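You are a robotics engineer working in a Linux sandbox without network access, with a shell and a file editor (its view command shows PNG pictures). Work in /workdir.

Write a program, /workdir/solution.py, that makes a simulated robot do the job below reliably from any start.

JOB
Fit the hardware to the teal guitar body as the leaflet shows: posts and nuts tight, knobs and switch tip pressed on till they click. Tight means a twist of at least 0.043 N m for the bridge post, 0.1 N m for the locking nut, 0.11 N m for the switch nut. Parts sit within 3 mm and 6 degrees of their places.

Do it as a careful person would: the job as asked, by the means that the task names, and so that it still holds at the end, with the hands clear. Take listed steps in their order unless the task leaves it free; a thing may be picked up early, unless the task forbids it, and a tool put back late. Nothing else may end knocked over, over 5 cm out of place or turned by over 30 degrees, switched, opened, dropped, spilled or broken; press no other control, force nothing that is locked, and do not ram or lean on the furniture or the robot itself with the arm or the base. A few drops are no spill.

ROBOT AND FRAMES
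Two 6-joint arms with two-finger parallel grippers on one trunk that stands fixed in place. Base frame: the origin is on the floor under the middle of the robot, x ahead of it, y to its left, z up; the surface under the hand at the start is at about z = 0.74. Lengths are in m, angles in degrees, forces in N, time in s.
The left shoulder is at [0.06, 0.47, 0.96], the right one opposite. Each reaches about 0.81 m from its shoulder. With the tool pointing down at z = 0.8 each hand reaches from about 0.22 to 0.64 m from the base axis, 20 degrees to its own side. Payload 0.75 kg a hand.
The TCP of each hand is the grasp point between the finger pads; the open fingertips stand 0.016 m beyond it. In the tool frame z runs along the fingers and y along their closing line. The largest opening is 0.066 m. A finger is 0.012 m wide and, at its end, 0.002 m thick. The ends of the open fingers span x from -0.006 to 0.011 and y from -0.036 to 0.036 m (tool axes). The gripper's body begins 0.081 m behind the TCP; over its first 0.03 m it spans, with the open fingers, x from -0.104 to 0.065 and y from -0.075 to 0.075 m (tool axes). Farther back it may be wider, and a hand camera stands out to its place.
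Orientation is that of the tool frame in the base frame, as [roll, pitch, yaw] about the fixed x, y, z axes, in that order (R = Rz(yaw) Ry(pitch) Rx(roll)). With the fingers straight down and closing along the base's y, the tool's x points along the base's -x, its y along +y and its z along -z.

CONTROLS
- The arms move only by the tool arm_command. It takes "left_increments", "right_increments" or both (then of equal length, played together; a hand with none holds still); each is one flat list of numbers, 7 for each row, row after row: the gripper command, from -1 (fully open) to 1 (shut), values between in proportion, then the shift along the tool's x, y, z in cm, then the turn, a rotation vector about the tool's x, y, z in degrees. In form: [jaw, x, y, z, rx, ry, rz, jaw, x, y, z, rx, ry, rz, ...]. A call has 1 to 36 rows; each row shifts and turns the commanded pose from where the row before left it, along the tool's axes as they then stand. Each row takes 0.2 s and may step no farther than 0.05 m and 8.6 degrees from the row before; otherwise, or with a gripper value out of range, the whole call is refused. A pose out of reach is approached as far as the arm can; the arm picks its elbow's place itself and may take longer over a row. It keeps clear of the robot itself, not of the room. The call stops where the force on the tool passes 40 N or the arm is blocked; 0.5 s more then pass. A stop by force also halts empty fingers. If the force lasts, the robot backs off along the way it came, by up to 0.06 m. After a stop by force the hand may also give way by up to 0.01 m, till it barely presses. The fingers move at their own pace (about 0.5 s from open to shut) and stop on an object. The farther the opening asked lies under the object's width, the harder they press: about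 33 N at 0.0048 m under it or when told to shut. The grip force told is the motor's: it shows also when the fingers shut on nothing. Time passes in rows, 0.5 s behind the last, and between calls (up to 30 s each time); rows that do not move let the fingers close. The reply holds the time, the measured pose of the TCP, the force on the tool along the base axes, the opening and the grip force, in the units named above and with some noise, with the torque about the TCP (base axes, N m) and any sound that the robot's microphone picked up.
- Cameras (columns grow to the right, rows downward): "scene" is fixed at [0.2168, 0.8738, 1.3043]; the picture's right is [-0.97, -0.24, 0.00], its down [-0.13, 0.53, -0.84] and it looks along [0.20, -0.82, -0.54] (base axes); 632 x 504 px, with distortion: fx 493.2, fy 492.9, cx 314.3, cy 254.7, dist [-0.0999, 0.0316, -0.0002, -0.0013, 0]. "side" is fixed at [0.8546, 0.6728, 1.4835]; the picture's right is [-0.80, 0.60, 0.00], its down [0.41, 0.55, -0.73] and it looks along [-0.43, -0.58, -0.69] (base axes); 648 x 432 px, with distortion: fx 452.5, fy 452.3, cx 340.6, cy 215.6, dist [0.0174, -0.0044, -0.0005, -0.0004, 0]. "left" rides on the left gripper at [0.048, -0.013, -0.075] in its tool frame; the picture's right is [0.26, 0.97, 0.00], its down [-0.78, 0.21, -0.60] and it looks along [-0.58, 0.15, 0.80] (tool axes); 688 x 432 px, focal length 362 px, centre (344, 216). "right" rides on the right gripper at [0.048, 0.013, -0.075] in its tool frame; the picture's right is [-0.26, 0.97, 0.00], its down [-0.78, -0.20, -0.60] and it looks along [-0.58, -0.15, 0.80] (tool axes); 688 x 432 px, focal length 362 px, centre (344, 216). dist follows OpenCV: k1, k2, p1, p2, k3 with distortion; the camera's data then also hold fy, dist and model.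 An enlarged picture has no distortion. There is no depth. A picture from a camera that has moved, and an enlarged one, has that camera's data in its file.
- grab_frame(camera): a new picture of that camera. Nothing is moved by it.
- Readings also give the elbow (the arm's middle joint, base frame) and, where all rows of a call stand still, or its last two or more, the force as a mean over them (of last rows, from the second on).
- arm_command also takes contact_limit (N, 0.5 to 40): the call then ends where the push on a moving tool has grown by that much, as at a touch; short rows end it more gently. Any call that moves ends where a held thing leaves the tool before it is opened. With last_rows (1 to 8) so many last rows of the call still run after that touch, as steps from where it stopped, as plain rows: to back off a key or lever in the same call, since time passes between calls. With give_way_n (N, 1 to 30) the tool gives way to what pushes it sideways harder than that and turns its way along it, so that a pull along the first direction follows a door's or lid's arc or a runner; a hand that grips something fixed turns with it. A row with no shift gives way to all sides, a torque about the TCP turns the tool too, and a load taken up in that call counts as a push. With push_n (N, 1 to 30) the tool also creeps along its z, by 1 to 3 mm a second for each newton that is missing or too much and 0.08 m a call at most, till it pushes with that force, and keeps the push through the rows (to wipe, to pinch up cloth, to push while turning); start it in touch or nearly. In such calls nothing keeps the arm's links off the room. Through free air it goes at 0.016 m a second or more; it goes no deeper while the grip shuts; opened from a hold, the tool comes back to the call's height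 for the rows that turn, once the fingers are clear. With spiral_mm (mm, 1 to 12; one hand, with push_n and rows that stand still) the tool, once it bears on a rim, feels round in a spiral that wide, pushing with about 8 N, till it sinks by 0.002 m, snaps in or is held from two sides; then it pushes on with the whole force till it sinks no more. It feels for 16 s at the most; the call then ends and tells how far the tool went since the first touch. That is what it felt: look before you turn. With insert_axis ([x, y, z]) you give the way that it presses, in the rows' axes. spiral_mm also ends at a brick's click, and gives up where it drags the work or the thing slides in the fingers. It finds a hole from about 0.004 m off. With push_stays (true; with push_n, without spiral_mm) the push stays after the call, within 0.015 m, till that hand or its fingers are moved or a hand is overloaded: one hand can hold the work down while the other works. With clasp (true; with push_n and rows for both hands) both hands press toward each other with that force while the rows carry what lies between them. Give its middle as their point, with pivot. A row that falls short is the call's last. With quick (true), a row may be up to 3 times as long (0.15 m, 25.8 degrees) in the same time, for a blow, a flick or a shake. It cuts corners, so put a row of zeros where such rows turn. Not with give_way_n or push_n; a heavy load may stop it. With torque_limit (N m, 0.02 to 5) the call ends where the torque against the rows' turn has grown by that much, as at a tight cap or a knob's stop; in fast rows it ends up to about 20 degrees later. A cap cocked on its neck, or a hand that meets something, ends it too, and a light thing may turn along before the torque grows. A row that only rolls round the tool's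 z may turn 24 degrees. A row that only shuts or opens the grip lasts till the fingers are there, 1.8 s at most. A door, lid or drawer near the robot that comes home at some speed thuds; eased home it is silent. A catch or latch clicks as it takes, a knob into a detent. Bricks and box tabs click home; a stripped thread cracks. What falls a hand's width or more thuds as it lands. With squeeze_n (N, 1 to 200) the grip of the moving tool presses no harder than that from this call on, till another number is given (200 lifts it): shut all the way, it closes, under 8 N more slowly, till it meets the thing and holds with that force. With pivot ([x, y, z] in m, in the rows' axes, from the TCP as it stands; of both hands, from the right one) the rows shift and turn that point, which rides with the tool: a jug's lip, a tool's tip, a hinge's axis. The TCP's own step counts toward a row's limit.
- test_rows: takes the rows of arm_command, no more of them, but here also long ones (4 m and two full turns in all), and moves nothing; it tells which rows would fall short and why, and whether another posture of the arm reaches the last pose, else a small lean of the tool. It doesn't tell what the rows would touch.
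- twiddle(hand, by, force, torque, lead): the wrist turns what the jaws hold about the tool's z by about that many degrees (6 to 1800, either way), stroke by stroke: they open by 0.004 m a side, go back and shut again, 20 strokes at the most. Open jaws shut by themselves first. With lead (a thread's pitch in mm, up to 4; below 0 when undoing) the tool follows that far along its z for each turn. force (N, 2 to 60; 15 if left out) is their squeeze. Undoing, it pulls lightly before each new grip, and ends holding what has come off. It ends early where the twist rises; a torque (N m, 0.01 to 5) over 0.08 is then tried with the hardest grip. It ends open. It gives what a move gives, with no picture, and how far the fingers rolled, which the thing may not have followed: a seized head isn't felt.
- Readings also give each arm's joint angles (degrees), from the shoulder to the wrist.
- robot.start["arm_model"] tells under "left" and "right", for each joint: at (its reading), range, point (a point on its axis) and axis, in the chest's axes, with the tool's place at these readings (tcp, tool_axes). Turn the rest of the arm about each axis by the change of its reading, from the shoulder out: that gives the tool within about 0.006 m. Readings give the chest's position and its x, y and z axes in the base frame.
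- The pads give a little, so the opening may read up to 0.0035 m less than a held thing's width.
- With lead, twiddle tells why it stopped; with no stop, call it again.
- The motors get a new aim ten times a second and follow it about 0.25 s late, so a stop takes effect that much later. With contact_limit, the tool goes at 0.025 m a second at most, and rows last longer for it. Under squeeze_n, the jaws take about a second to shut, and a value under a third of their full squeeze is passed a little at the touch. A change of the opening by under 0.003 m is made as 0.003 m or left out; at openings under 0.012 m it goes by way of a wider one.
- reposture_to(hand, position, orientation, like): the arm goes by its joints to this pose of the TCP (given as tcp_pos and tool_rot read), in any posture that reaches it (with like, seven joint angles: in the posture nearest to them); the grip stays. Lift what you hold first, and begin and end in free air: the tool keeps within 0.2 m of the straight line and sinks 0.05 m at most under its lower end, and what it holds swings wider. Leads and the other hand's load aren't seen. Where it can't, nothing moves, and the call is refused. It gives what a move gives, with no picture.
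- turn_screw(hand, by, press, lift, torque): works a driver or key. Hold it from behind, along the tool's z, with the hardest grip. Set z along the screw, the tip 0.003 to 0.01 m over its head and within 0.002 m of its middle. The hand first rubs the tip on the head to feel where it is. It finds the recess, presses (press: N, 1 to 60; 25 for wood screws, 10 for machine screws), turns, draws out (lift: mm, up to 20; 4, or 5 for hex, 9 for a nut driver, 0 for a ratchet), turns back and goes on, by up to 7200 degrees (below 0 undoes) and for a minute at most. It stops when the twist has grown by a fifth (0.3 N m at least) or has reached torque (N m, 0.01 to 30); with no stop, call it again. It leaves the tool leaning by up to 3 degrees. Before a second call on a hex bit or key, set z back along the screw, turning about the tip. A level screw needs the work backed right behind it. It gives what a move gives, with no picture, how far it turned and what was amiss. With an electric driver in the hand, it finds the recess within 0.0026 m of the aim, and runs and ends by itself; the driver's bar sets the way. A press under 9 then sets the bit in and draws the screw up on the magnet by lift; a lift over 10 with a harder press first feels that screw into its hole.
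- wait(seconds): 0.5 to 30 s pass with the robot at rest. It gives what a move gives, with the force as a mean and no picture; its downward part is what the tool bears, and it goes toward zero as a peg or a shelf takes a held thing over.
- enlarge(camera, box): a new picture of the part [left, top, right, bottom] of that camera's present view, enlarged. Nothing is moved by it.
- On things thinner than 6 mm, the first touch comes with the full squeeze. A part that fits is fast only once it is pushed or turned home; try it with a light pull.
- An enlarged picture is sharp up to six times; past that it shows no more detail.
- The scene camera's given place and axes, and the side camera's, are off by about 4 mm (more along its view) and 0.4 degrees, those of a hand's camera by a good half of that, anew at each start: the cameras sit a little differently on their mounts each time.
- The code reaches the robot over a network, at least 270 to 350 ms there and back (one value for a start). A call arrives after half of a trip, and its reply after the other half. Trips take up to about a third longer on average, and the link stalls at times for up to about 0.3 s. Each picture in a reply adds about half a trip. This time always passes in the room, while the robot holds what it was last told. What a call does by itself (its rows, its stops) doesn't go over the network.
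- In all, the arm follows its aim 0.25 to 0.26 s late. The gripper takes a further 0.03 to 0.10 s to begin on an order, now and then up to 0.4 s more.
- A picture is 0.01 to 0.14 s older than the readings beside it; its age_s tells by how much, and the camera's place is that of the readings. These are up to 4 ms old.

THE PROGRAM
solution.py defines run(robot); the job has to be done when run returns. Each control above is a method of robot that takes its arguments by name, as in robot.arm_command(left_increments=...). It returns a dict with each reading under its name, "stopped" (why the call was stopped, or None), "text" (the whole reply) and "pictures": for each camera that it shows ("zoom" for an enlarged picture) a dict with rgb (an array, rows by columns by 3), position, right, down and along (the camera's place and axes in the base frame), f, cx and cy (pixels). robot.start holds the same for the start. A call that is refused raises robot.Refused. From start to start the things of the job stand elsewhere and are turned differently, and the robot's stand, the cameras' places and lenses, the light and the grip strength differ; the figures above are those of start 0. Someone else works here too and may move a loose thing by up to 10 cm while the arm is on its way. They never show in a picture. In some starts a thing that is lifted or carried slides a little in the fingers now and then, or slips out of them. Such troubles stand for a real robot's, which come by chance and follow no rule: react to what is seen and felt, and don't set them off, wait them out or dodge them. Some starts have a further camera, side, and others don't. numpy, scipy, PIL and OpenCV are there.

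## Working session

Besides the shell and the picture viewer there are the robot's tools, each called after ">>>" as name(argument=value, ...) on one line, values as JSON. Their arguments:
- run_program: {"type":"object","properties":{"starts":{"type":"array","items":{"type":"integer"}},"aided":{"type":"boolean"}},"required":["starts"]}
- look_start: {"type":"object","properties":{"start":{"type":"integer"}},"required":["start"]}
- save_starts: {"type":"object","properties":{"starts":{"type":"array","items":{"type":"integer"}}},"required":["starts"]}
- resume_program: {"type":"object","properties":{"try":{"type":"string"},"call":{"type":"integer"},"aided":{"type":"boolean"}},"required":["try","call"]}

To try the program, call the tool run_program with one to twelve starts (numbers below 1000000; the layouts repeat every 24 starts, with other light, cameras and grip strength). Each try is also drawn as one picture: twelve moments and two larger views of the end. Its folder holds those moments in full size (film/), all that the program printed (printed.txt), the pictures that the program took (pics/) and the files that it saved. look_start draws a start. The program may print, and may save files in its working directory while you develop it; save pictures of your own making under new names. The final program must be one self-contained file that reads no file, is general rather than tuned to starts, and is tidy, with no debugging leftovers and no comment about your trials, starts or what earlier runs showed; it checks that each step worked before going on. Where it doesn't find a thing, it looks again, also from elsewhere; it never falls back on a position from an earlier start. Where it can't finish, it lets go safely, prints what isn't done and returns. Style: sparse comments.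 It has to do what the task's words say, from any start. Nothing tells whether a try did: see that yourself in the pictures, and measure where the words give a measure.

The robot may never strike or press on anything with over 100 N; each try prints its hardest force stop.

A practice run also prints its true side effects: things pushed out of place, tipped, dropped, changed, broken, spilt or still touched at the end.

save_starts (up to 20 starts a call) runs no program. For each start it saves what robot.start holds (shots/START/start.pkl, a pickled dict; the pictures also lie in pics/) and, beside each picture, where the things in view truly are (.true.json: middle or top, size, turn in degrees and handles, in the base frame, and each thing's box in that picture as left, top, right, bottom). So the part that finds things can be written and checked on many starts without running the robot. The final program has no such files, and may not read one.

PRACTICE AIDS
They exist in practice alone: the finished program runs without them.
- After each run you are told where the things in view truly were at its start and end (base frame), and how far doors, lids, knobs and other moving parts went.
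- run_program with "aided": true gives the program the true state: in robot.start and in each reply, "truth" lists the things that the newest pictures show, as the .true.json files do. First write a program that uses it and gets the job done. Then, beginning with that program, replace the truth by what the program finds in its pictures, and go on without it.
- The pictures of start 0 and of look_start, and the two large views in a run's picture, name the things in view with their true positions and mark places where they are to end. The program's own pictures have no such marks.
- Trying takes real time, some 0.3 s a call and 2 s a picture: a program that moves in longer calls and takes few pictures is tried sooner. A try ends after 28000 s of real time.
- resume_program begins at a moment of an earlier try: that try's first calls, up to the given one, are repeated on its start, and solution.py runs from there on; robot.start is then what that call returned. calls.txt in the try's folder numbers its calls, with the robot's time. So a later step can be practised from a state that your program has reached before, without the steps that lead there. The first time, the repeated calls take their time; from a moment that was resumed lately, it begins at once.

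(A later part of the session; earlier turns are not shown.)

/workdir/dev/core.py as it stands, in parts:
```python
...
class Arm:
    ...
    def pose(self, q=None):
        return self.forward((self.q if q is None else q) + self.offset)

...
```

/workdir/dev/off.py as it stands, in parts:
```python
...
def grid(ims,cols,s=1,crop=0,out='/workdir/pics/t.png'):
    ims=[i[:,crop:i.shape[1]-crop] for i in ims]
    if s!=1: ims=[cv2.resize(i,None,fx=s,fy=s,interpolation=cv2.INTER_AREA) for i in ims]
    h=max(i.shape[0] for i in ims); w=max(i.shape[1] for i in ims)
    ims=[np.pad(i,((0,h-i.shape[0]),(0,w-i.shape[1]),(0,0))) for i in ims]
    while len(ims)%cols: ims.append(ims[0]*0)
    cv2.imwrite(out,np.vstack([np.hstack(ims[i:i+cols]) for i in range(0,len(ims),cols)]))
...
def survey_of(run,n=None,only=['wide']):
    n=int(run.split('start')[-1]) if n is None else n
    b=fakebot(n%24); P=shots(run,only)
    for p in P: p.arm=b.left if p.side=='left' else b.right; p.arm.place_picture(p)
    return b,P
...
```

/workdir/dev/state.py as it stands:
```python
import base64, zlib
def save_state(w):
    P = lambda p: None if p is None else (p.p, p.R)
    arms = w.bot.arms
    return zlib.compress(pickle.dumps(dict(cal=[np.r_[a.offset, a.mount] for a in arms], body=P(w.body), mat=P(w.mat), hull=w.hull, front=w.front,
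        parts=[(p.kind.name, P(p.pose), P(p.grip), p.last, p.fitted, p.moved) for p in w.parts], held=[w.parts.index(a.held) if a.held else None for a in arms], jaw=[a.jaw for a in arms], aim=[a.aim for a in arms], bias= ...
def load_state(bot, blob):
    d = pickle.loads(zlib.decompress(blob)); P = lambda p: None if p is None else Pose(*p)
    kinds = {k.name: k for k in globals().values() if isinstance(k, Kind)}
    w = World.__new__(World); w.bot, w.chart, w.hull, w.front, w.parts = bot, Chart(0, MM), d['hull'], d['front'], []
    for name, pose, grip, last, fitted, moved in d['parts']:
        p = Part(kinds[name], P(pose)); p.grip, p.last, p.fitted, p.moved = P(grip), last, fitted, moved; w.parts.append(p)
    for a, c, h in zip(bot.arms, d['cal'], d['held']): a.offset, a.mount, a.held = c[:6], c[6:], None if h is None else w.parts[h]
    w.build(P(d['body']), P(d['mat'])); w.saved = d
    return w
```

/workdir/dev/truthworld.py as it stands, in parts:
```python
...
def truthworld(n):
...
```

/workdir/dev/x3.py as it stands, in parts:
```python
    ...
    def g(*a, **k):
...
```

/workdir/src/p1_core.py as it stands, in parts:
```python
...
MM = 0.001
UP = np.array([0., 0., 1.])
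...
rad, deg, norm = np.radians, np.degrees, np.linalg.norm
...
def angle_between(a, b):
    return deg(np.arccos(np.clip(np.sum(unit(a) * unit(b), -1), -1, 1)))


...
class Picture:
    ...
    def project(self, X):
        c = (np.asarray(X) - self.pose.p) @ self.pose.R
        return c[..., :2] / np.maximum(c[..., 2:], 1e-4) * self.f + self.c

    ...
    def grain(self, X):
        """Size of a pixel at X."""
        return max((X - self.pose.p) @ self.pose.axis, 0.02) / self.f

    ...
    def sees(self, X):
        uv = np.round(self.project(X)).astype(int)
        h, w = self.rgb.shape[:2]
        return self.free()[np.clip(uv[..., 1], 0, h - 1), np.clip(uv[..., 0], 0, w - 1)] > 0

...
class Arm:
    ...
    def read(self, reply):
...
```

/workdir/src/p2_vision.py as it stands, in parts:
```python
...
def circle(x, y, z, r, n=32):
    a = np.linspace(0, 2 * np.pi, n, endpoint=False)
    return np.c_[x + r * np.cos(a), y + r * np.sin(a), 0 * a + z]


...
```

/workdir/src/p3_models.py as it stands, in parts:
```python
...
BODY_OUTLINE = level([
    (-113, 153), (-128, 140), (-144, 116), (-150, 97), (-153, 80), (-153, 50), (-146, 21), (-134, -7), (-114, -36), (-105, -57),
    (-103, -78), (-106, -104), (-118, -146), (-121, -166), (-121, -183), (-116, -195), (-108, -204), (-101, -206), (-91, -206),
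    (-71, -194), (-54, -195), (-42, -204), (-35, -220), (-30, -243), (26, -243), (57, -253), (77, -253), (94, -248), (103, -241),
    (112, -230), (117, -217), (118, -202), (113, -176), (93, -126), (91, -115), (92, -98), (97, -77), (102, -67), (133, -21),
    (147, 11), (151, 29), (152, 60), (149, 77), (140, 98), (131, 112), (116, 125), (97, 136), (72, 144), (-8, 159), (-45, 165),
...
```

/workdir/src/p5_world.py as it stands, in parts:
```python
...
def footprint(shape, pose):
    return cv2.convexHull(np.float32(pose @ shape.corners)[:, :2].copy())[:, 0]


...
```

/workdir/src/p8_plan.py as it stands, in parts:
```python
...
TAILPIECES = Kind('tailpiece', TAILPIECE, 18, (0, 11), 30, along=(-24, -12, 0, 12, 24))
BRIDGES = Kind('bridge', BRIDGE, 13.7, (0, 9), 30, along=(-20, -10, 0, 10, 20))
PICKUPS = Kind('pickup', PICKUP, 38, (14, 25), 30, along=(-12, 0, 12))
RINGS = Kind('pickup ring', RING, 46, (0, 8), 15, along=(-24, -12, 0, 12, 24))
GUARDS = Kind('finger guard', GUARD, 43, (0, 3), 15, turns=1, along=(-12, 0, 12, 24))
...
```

```bash
cd /workdir; cat > /tmp/a6.py <<'E'
__name__='x'
exec(open('/workdir/dev/truthworld.py').read())
ims=[]
for n in (1,5,6,8,10,11,12,16,17,18,19,20):
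    w=truthworld(n); im=np.full((400,380,3),255,np.uint8)
    px=lambda X:np.int32(np.c_[(-np.atleast_2d(X)[:,1]-.12)*700,(.83-np.atleast_2d(X)[:,0])*700])
    cv2.polylines(im,[px(w.body@(BODY_OUTLINE*MM))],True,(160,140,0),2)
    cv2.polylines(im,[px(circle(*w.bot.right.shoulder,.59,200))],True,(0,160,0),1)
    for p in w.parts:
        cv2.fillPoly(im,[px(footprint(p.kind.shape,p.pose))],{GUARDS:(0,0,200),RINGS:(0,180,200),PICKUPS:(120,120,120),TAILPIECES:(200,0,0),BRIDGES:(200,0,200)}[p.kind])
    cv2.putText(im,str(n),(5,20),0,.7,(0,0,0),2); cv2.rectangle(im,(0,0),(379,399),(0,0,0)); ims.append(im)
grid(ims,4)
E
OMP_NUM_THREADS=1 python /tmp/a6.py; ls runs/022_start20 | head -5; ls runs/022_start20 | wc -l
```

```text
out.txt
pics
printed.txt
s000_wide.jpg
s001_wide.jpg
40
```

View /workdir/pics/t.png

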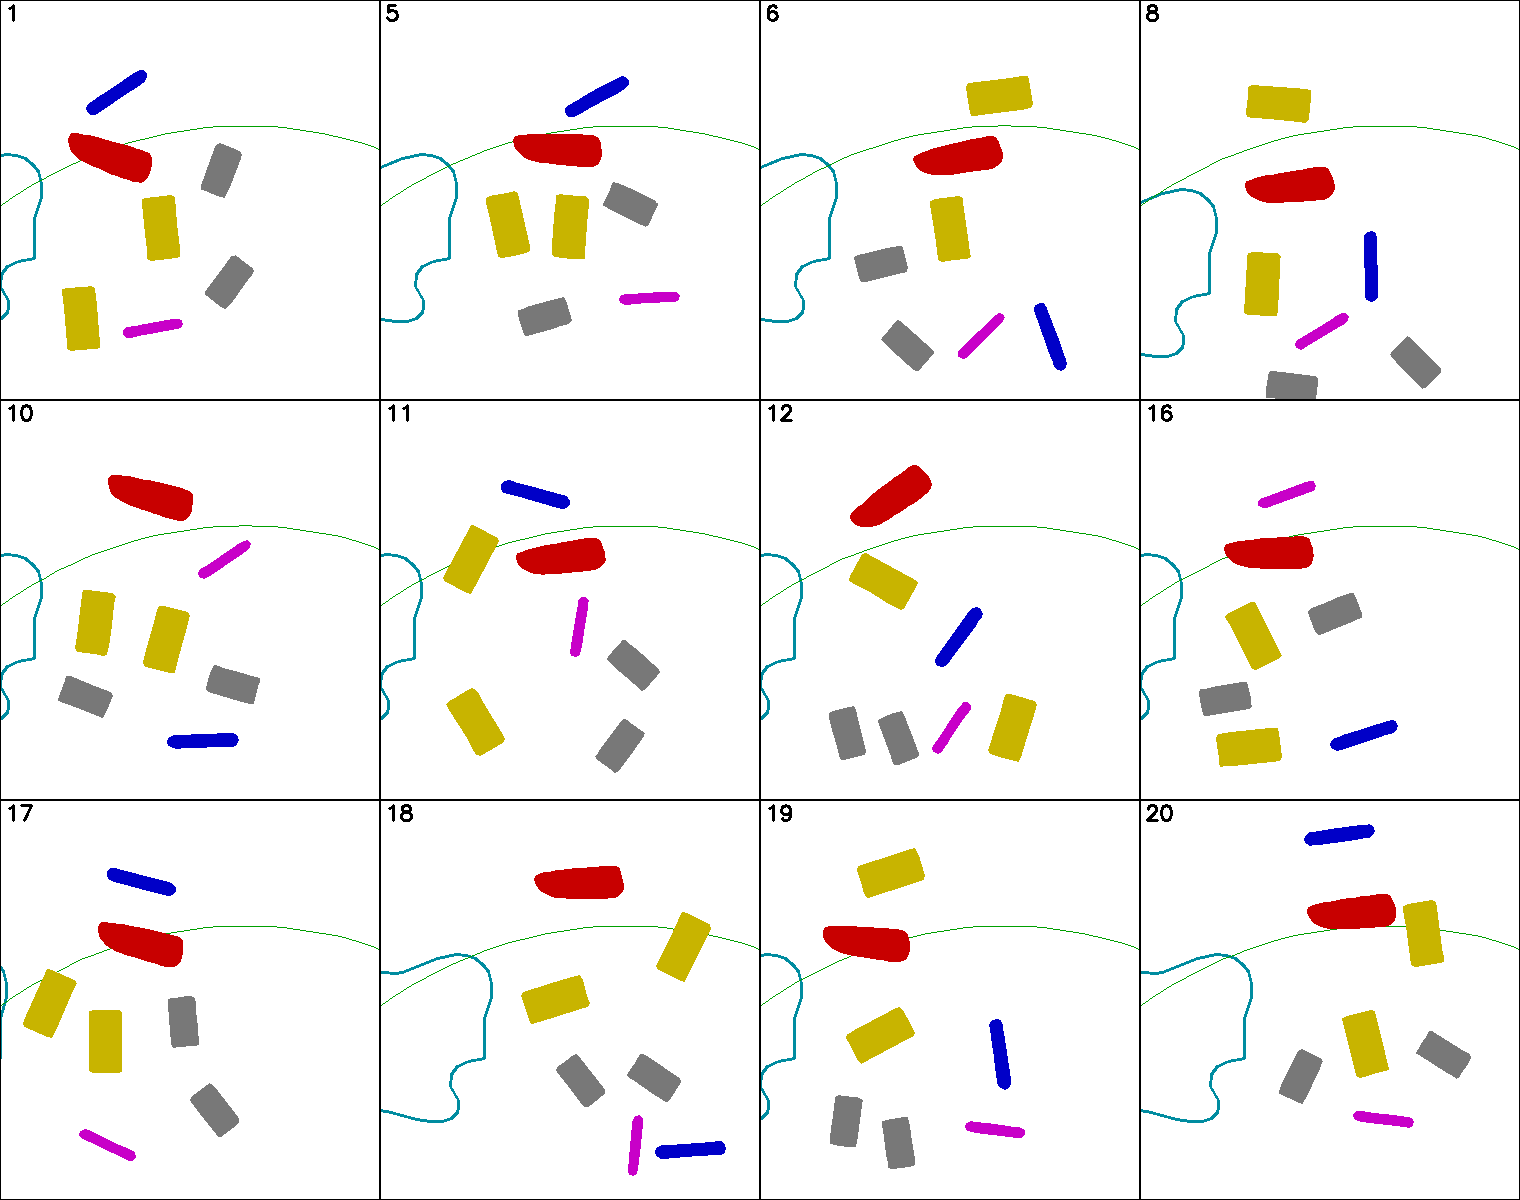

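```bash
cd /workdir; cat > /tmp/a7.py <<'E'
__name__='x'
exec(open('/workdir/dev/truthworld.py').read())
ims=[]
for n in (20,10,12,7):
    run='/workdir/runs/022_start%d'%n
    b,P=survey_of(run); w=truthworld(n); g=[p for p in w.parts if p.kind is GUARDS][0].pose
    V=sorted([p for p in P if p.sees(g.p)],key=lambda p:-angle_between(p.pose.p-g.p,UP)+100*norm(p.pose.p-g.p))[:3]
    for p in V:
        u,v=p.project(g.p); h=int(.075/p.grain(g.p)); M=np.array([[160/h,0,240-u*160/h],[0,160/h,140-v*160/h]])
        ims.append(cv2.warpAffine(p.rgb[:,:,::-1].copy(),M,(480,280),flags=cv2.INTER_CUBIC))
grid(ims,3)
E
OMP_NUM_THREADS=1 python /tmp/a7.py
```

```text
Traceback (most recent call last):
  File "/tmp/a7.py", line 6, in <module>
    b,P=survey_of(run); w=truthworld(n); g=[p for p in w.parts if p.kind is GUARDS][0].pose
        ~~~~~~~~~^^^^^
  File "<string>", line 50, in survey_of
  File "<string>", line 9, in shots
FileNotFoundError: [Errno 2] No such file or directory: '/workdir/runs/022_start20/shots.pkl'
```

View /workdir/pics/t.png

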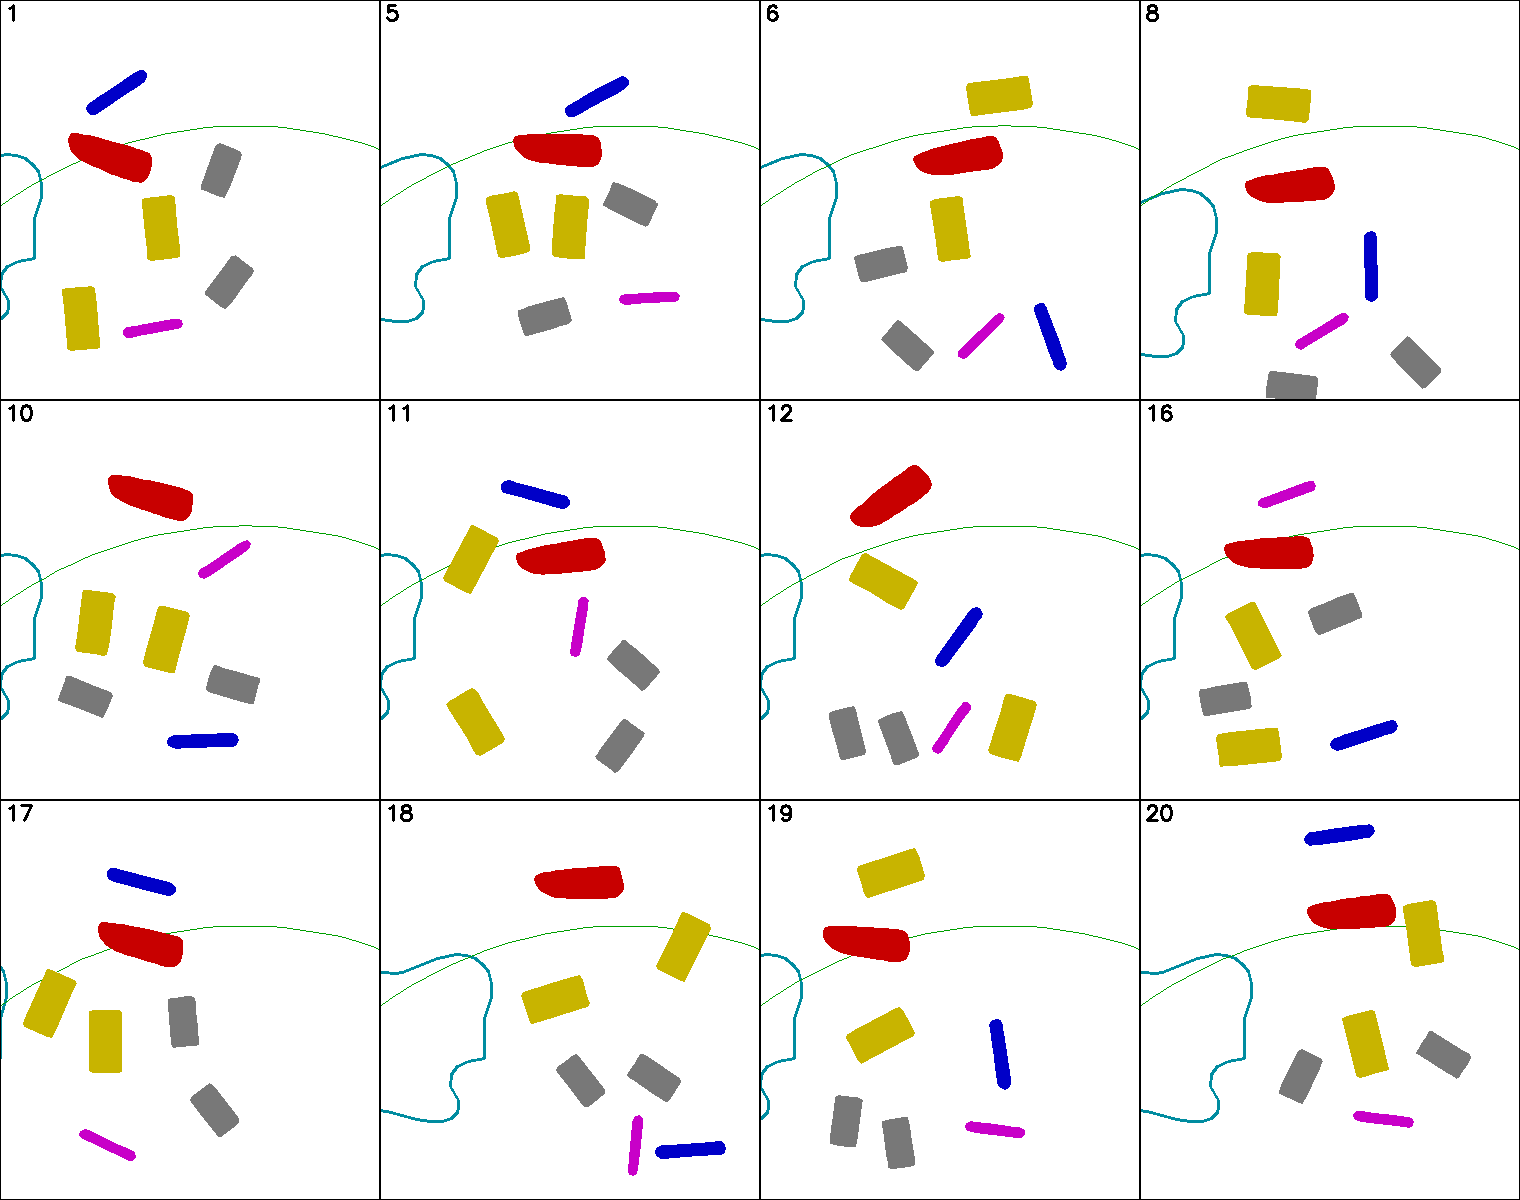

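```bash
cd /workdir && wc -l src/* dev/* | tail -50 && cat src/p1_core.py
```

```text
   397 src/p1_core.py
   242 src/p2_vision.py
    99 src/p3_models.py
   161 src/p4_calibrate.py
   196 src/p5_world.py
   122 src/p6_motion.py
   195 src/p7_find.py
   180 src/p8_plan.py
   239 src/p9_skills.py
   108 src/pA_job.py
    87 dev/ba.py
    47 dev/base0.py
     2 dev/build.sh
   209 dev/core.py
    72 dev/crude.py
    37 dev/devrun.py
    37 dev/dry.py
    18 dev/e1.py
    43 dev/e2.py
    32 dev/e3.py
    20 dev/e4.py
    46 dev/fiterr.py
    56 dev/kin.py
    10 dev/mk.py
    13 dev/mont.py
   106 dev/off.py
    27 dev/ortho.py
    16 dev/ov.py
    22 dev/plantest.py
    29 dev/shape.py
    15 dev/state.py
     3 dev/sub.py
    33 dev/truthworld.py
    38 dev/x1.py
     8 dev/x2.py
   116 dev/x3.py
  3081 total
"""Fits the hardware to the teal guitar body in the order of the leaflet."""
import itertools

import cv2
import numpy as np
from scipy.sparse import coo_matrix
from scipy.sparse.csgraph import connected_components
from scipy.spatial.distance import cdist
from scipy.spatial.transform import Rotation

MM = 0.001
UP = np.array([0., 0., 1.])
JOINTS = [0, 1, 3, 4, 5, 6]
WIDE = 0.066
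BENCH = 0.74
rad, deg, norm = np.radians, np.degrees, np.linalg.norm


class Trouble(Exception):
    """A step did not work and may be tried again."""


def require(condition, complaint):
    if not condition:
        raise Trouble(complaint)


# ---------------------------------------------------------------- geometry

def unit(v):
    v = np.asarray(v, float)
    return v / np.maximum(norm(v, axis=-1, keepdims=True), 1e-12)


def turn(v):
    return Rotation.from_rotvec(v).as_matrix()


def rotvec(R):
    return Rotation.from_matrix(R).as_rotvec()


def about(k, angle):
    c, s = np.cos(angle), np.sin(angle)
    i, j = (k + 1) % 3, (k + 2) % 3
    R = np.zeros(np.shape(angle) + (3, 3))
    R[..., k, k], R[..., i, i], R[..., j, j], R[..., j, i], R[..., i, j] = 1, c, c, s, -s
    return R


def flip(R):
    return np.swapaxes(R, -1, -2)


def apply(R, v):
    return (R @ np.asarray(v, float)[..., None])[..., 0]


def square(M):
    U, _, V = np.linalg.svd(M)
    return U @ V


def heading(a):
    return np.array([np.cos(rad(a)), np.sin(rad(a)), 0.])


def bearing(v):
    return deg(np.arctan2(v[..., 1], v[..., 0]))


def wrap(a):
    return (a + 180) % 360 - 180


def angle_between(a, b):
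    return deg(np.arccos(np.clip(np.sum(unit(a) * unit(b), -1), -1, 1)))


def hand_axes(yaw=0., lean=0., roll=0.):
    """Fingers down and swung forward by lean, the camera looking toward the bearing yaw."""
    return about(2, rad(yaw)) @ about(0, rad(roll)) @ about(1, rad(180 - np.asarray(lean, float)))


class Pose:
    def __init__(self, p=(0, 0, 0), R=np.eye(3)):
        self.p, self.R = np.array(p, float), np.array(R, float)

    def __matmul__(self, other):
        if isinstance(other, Pose):
            return Pose(self.p + apply(self.R, other.p), self.R @ other.R)
        return self.p + apply(self.R, other)

    def __add__(self, shift):
        return Pose(self.p + shift, self.R)

    def __getitem__(self, i):
        shape = np.broadcast_shapes(self.p.shape[:-1], self.R.shape[:-2])
        return Pose(np.broadcast_to(self.p, shape + (3,))[i], np.broadcast_to(self.R, shape + (3, 3))[i])

    @property
    def inv(self):
        return Pose(-apply(flip(self.R), self.p), flip(self.R))

    @property
    def axis(self):
        return self.R[..., 2]

    def turned(self, R, point):
        return Pose(point + apply(R, self.p - point), R @ self.R)


# ---------------------------------------------------------------- pictures

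def gradients(rgb):
    gx, gy = (cv2.Sobel(rgb, cv2.CV_32F, *d, scale=1 / 8) for d in ((1, 0), (0, 1)))
    return np.dstack([cv2.transform(a * b, np.full((1, 3), 1 / 3)) for a, b in ((gx, gx), (gx, gy), (gy, gy))])


class Picture:
    copies = {}

    def __init__(self, rgb, f, centre, pose):
        self.rgb, self.f, self.c, self.pose = rgb, f, np.array(centre, float), pose
        self.fingers, self.levels = [], {}

    def project(self, X):
        c = (np.asarray(X) - self.pose.p) @ self.pose.R
        return c[..., :2] / np.maximum(c[..., 2:], 1e-4) * self.f + self.c

    def ray(self, uv):
        uv = (np.asarray(uv, float) - self.c) / self.f
        return np.concatenate([uv, np.ones_like(uv[..., :1])], -1) @ self.pose.R.T

    def on_level(self, uv, z):
        d = self.ray(uv)
        return self.pose.p + d * (z - self.pose.p[2]) / np.minimum(d[..., 2:], -1e-3)

    def grain(self, X):
        """Size of a pixel at X."""
        return max((X - self.pose.p) @ self.pose.axis, 0.02) / self.f

    def free(self):
        """Mask of what the fingers leave in view."""
        if 'free' not in self.levels:
            mask = np.zeros(self.rgb.shape[:2], np.uint8)
            mask[2:-2, 2:-2] = 1
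            for corners in self.fingers:
                uv = np.clip(corners[:, :2] / np.maximum(corners[:, 2:], 5 * MM) * self.f + self.c, -3e4, 3e4)
                cv2.fillConvexPoly(mask, cv2.convexHull(uv.astype(np.int32)), 0)
            self.levels['free'] = mask
        return self.levels['free']

    def sees(self, X):
        uv = np.round(self.project(X)).astype(int)
        h, w = self.rgb.shape[:2]
        return self.free()[np.clip(uv[..., 1], 0, h - 1), np.clip(uv[..., 0], 0, w - 1)] > 0

    def shrunk(self, factor):
        """A smaller copy that carries its colour gradients; the latest copies are kept."""
        key = self, max(0, int(round(2 * np.log2(factor))))
        small = self.copies.pop(key, None)
        if small is None:
            s = 2 ** (-key[1] / 2)
            whole = max(1, int(0.5 / s))
            rows, columns = np.array(self.rgb.shape[:2]) // whole
            coarse = cv2.resize(self.rgb[:rows * whole, :columns * whole].astype(np.float32), (columns, rows), interpolation=cv2.INTER_AREA)
            blurred, shift = cv2.GaussianBlur(coarse, (0, 0), 0.8 / s / whole), s * (whole - 1) / 2
            frame, size = np.array([[s * whole, 0, shift], [0, s * whole, shift]]), (int(self.rgb.shape[1] * s), int(self.rgb.shape[0] * s))
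            small = Picture(cv2.warpAffine(blurred, frame, size, borderMode=cv2.BORDER_REPLICATE), self.f * s, self.c * s, None)
            small.fingers, small.tensor = self.fingers, gradients(small.rgb)
            while sum(p.rgb.size for p in self.copies.values()) > 3e6 or len(self.copies) > 60:
                del self.copies[next(iter(self.copies))]
        small.pose, self.copies[key] = self.pose, small
        return small


# ---------------------------------------------------------------- arms

class Arm:
    LOW = rad([-120, -60, 22, -140, 12, -169])
    HIGH = rad([120, 70.5, 150, 140, 122, 169])

    def __init__(self, bot, side):
        self.bot, self.side, self.sign = bot, side, 1 if side == 'right' else -1
        start = bot.robot.start
        model = start['arm_model'][side]
        points, q = np.array(model['point']), rad(model['at'])[JOINTS]
        self.shoulder = points[1] + start['chest position']
        upper = points[3] - points[1]
        self.links = norm(upper), norm(points[5] - points[3]), norm(model['tcp'] - points[5])
        self.crank = np.arctan2(upper @ heading(deg(self.sign * q[0])), upper[2]) - q[1]
        tool = Pose(np.add(model['tcp'], start['chest position']), square(np.array(model['tool_axes']).T))
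        self.lens = tool.inv @ camera_pose(start['pictures'][side])
        self.offset, self.mount = np.zeros(6), np.zeros(6)
        self.jaw, self.held = -1., None
        self.read(start)
        self.aim, self.bias = self.q.copy(), np.zeros((2, 6))

    def skeleton(self, q):
        swing = about(2, self.sign * q[..., 0])
        elbow = self.shoulder + self.links[0] * (swing @ about(1, q[..., 1] + self.crank))[..., 2]
        R = swing @ about(1, q[..., 1] + q[..., 2])
        wrist = elbow + self.links[1] * R[..., 2]
        R = R @ about(2, self.sign * q[..., 3]) @ about(1, q[..., 4]) @ about(2, self.sign * q[..., 5])
        return elbow, wrist, Pose(wrist + self.links[2] * R[..., 2], R)

    def forward(self, q):
        return self.skeleton(np.asarray(q))[2]

    def inverse(self, pose):
        a, b, c = self.links
        w = pose.p - c * pose.axis - self.shoulder
        swing, d = np.arctan2(w[..., 1], w[..., 0]), norm(w, axis=-1)
        bend = np.arccos(np.clip((d * d - a * a - b * b) / (2 * a * b), -1, 1))
        lift = np.arccos(w[..., 2] / d) - np.arctan2(b * np.sin(bend), a + b * np.cos(bend))
        M = flip(about(2, swing) @ about(1, lift + bend)) @ pose.R
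        return np.stack([self.sign * swing, lift - self.crank, bend + self.crank,
                         self.sign * np.arctan2(M[..., 1, 2], M[..., 0, 2]), np.arccos(np.clip(M[..., 2, 2], -1, 1)),
                         self.sign * np.arctan2(M[..., 2, 1], -M[..., 2, 0])], -1)

    def tool(self, q=None):
        """Where the tool truly is at these readings."""
        return self.forward((self.q if q is None else q) + self.offset)

    def solve(self, pose):
        return self.inverse(pose) - self.offset

    def room(self, q):
        """Degrees to the nearest joint limit."""
        return deg(np.minimum(q - self.LOW, self.HIGH - q).min(-1))

    def eye(self):
        return Pose(self.lens.p + self.mount[:3], turn(self.mount[3:]) @ self.lens.R)

    def jacobian(self, q):
        here, there = self.forward(q), self.forward(q + 1e-5 * np.eye(6))
        return np.c_[there.p - here.p, rotvec(there.R @ here.R.T)].T / 1e-5

    def read(self, reply):
        s = self.side
        q = rad(reply[s + '_joint angles'])[JOINTS]
        pose = self.forward(q)
        seen = Rotation.from_euler('xyz', reply[s + '_tool_rot'], degrees=True).as_matrix()
        weight = np.array([8, 8, 8, 1, 1, 1.])
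        miss = np.r_[reply[s + '_tcp_pos'] - pose.p, rotvec(seen @ pose.R.T)]
        A = np.vstack([self.jacobian(q) * weight[:, None], np.eye(6)])
        self.q = q + np.linalg.lstsq(A, np.r_[miss * weight, np.zeros(6)], rcond=None)[0]
        self.opening, self.squeeze = reply[s + '_opening'], reply[s + '_grip_force']
        self.force = np.array(reply.get(s + '_mean force', reply[s + '_contact_force']))
        self.torque = np.array(reply[s + '_torque'])

    def rows(self, path):
        """Tool increments along a list of joint aims; a number in the list sets the jaw's opening."""
        rows = []
        for q in path:
            if np.ndim(q) == 0:
                self.jaw = float(np.clip(1 - 2 * q / WIDE, -1, 1))
                continue
            n = 1
            while True:
                poses = self.forward(np.linspace(self.aim, q, n + 1))
                steps = poses[:-1].inv @ poses[1:]
                if norm(steps.p, axis=1).max() < 0.049 and deg(norm(rotvec(steps.R), axis=1)).max() < 8.5:
                    break
                n += 1
            rows += np.c_[np.full(n, self.jaw), steps.p * 100, deg(rotvec(steps.R))].tolist()
            self.aim = np.array(q)
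        return rows

    def play(self, path, **options):
        rows = self.rows(path)
        for i in range(0, len(rows), 36):
            reply = self.bot.call('arm_command', **{self.side + '_increments': np.ravel(rows[i:i + 36]).tolist()}, **options)
            if reply['stopped'] or self.side + ' hand out of reach' in reply['text']:
                self.jaw = rows[i:i + 36][-1][0]
                self.relax()
                break
        return reply

    def relax(self):
        """Sets the aim anew, so that it just holds the arm where it is."""
        self.aim = self.q + self.lags(self.q).mean(0)
        pose = self.forward(self.aim)
        try:
            self.bot.call('reposture_to', hand=self.side, position=pose.p.tolist(), like=np.insert(deg(self.aim), 2, 0).tolist(),
                          orientation=Rotation.from_matrix(pose.R).as_euler('xyz', degrees=True).tolist())
        except self.bot.robot.Refused as refusal:
            print(refusal)

    def lags(self, q):
        """How far each joint's aim must lead to turn it down and to turn it up, for sag and friction."""
        reach = norm((self.skeleton(q)[1] - self.shoulder)[:2])
        sag = rad([0, -0.32 - 1.9 * reach, -0.55, 0, -0.12, 0])
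        friction = rad([0.31, 0.42 + 0.85 * reach, 0.38, 0.1, 0.1, 0.3])
        return np.array([sag - friction, sag + friction]) + self.bias

    def strain(self):
        """How far the aim lies beyond the tool, more than sag and friction account for."""
        lead = self.aim - self.q
        return self.jacobian(self.q)[:3] @ (lead - np.clip(lead, *self.lags(self.q)))

    def learn(self, before, gain):
        moved = np.array([self.q - before < -rad(0.08), self.q - before > rad(0.08)])
        miss = np.clip(self.aim - self.q - self.lags(self.q), -rad(0.5), rad(0.5)) * moved
        self.bias = self.bias + gain * (0.6 * miss + 0.4 * miss.sum(0))

    def move(self, goals, gain=0., rest=1, **options):
        """Goes through joint goals, aiming ahead of each; a number among them sets the jaw's opening."""
        path, before, last, lead = [], self.q, self.q, self.aim - self.q
        for goal in goals:
            if np.ndim(goal):
                down, up = self.lags(goal)
                lead = np.where(abs(goal - last) < rad(0.03), np.clip(lead, down, up), np.where(goal > last, up, down))
                before, last, goal = last, goal, goal + lead
            path.append(goal)
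        reply = self.play(path + [last + lead] * rest, **options)
        if not reply['stopped']:
            self.learn(self.q - (last - before) * 3, gain)
        return reply

    def nudge(self, point, shift, way, gain=0.6, give=1.5 * MM):
        """Shifts a point of the tool without turning the aim, which keeps the robot's own solver steady.

        The three big joints are aimed through their dead bands; along way the point may miss by about give."""
        J = self.jacobian(self.aim)
        follow = np.vstack([np.eye(3), -np.linalg.solve(J[3:, 3:], J[3:, :3])])
        J = self.jacobian(self.q + self.offset)
        J = J[:3] + np.cross(J[3:].T, self.tool().R @ point).T
        weight = (np.eye(3) - np.outer(way, way)) / (0.3 * MM) + np.outer(way, way) / give
        down, up = self.lags(self.q)[:, :3]
        lead = np.clip((self.aim - self.q)[:3], down, up)
        steps, best = np.arange(-60, 61) / 60 * (rad(2.2) + 4 * norm(shift)), np.zeros(3)
        for joints in ([0], [1, 2], [0], [1, 2]):
            aims = np.tile(best, (len(steps) ** len(joints), 1))
            aims[:, joints] = np.stack(np.meshgrid(*[steps] * len(joints)), -1).reshape(-1, len(joints))
            dq = aims @ follow.T
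            dq[:, :3] = lead + aims - np.clip(lead + aims, down, up)
            doubt = (aims - dq[:, :3]) / (up - down) * (0.3 + 1.2 * (dq[:, :3] != 0))
            best = aims[(np.sum(((dq @ J.T - shift) @ weight) ** 2, 1) + np.sum(doubt ** 2 * (0.5, 4, 1.5), 1)).argmin()]
        if best.any():
            before, aim = self.q, self.inverse(Pose(self.forward(self.aim + follow @ best).p, self.forward(self.aim).R))
            require(not self.play(np.linspace(self.aim, aim, 3 + int(norm(shift) / (3 * MM)))[1:])['stopped'], 'the hand was stopped')
            self.learn(before, gain)

    def grip(self, opening, **options):
        return self.play([opening, self.aim], **options)

    def look(self, at=None, half=0., at_load=False):
        """A picture from the hand camera, enlarged to half a height of half round the point at."""
        if at is None:
            data = self.bot.call('grab_frame', camera=self.side)['pictures'][self.side]
        else:
            c = (self.tool() @ self.eye()).inv @ at
            c[2] = max(c[2], 0.03)
            h = np.clip(half * 362 / c[2], 36, 215)
            w = h * 688 / 432
            u, v = np.clip(344 + 362 * c[0] / c[2], w, 688 - w), np.clip(216 + 362 * c[1] / c[2], h, 432 - h)
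            box = [float(x) for x in (u - w, v - h, u + w, v + h)]
            data = self.bot.call('enlarge', camera=self.side, box=box)['pictures']['zoom']
        self.q = self.inverse(camera_pose(data) @ self.lens.inv)
        picture = Picture(data['rgb'], data['f'], (data['cx'] - 0.5, data['cy'] - 0.5), None)
        picture.arm, picture.q, picture.opening, picture.fingers = self, self.q.copy(), self.opening, self.masks(not at_load)
        return self.place_picture(picture)

    def place_picture(self, picture):
        picture.tool = self.tool(picture.q)
        picture.pose = picture.tool @ self.eye()
        return picture

    def masks(self, load=True):
        """Corners of what stands in the camera's view, in its frame."""
        return [self.eye().inv @ corners for corners in finger_hulls(self.opening) + self.load() * load]

    def load(self):
        return [self.held.grip @ self.held.kind.shape.corners] if self.held else []


def camera_pose(data):
    return Pose(data['position'], square(np.array([data['right'], data['down'], data['along']]).T))


class Bot:
    def __init__(self, robot):
        self.robot, self.calls = robot, 0
        self.left, self.right = self.arms = Arm(self, 'left'), Arm(self, 'right')

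    def call(self, name, **arguments):
        reply = getattr(self.robot, name)(**arguments)
        self.calls += 1
        if 'clock' in reply:
            for arm in self.arms:
                arm.read(reply)
        return reply

    def nearer(self, X):
        return min(self.arms, key=lambda arm: norm(X - arm.shoulder))
```

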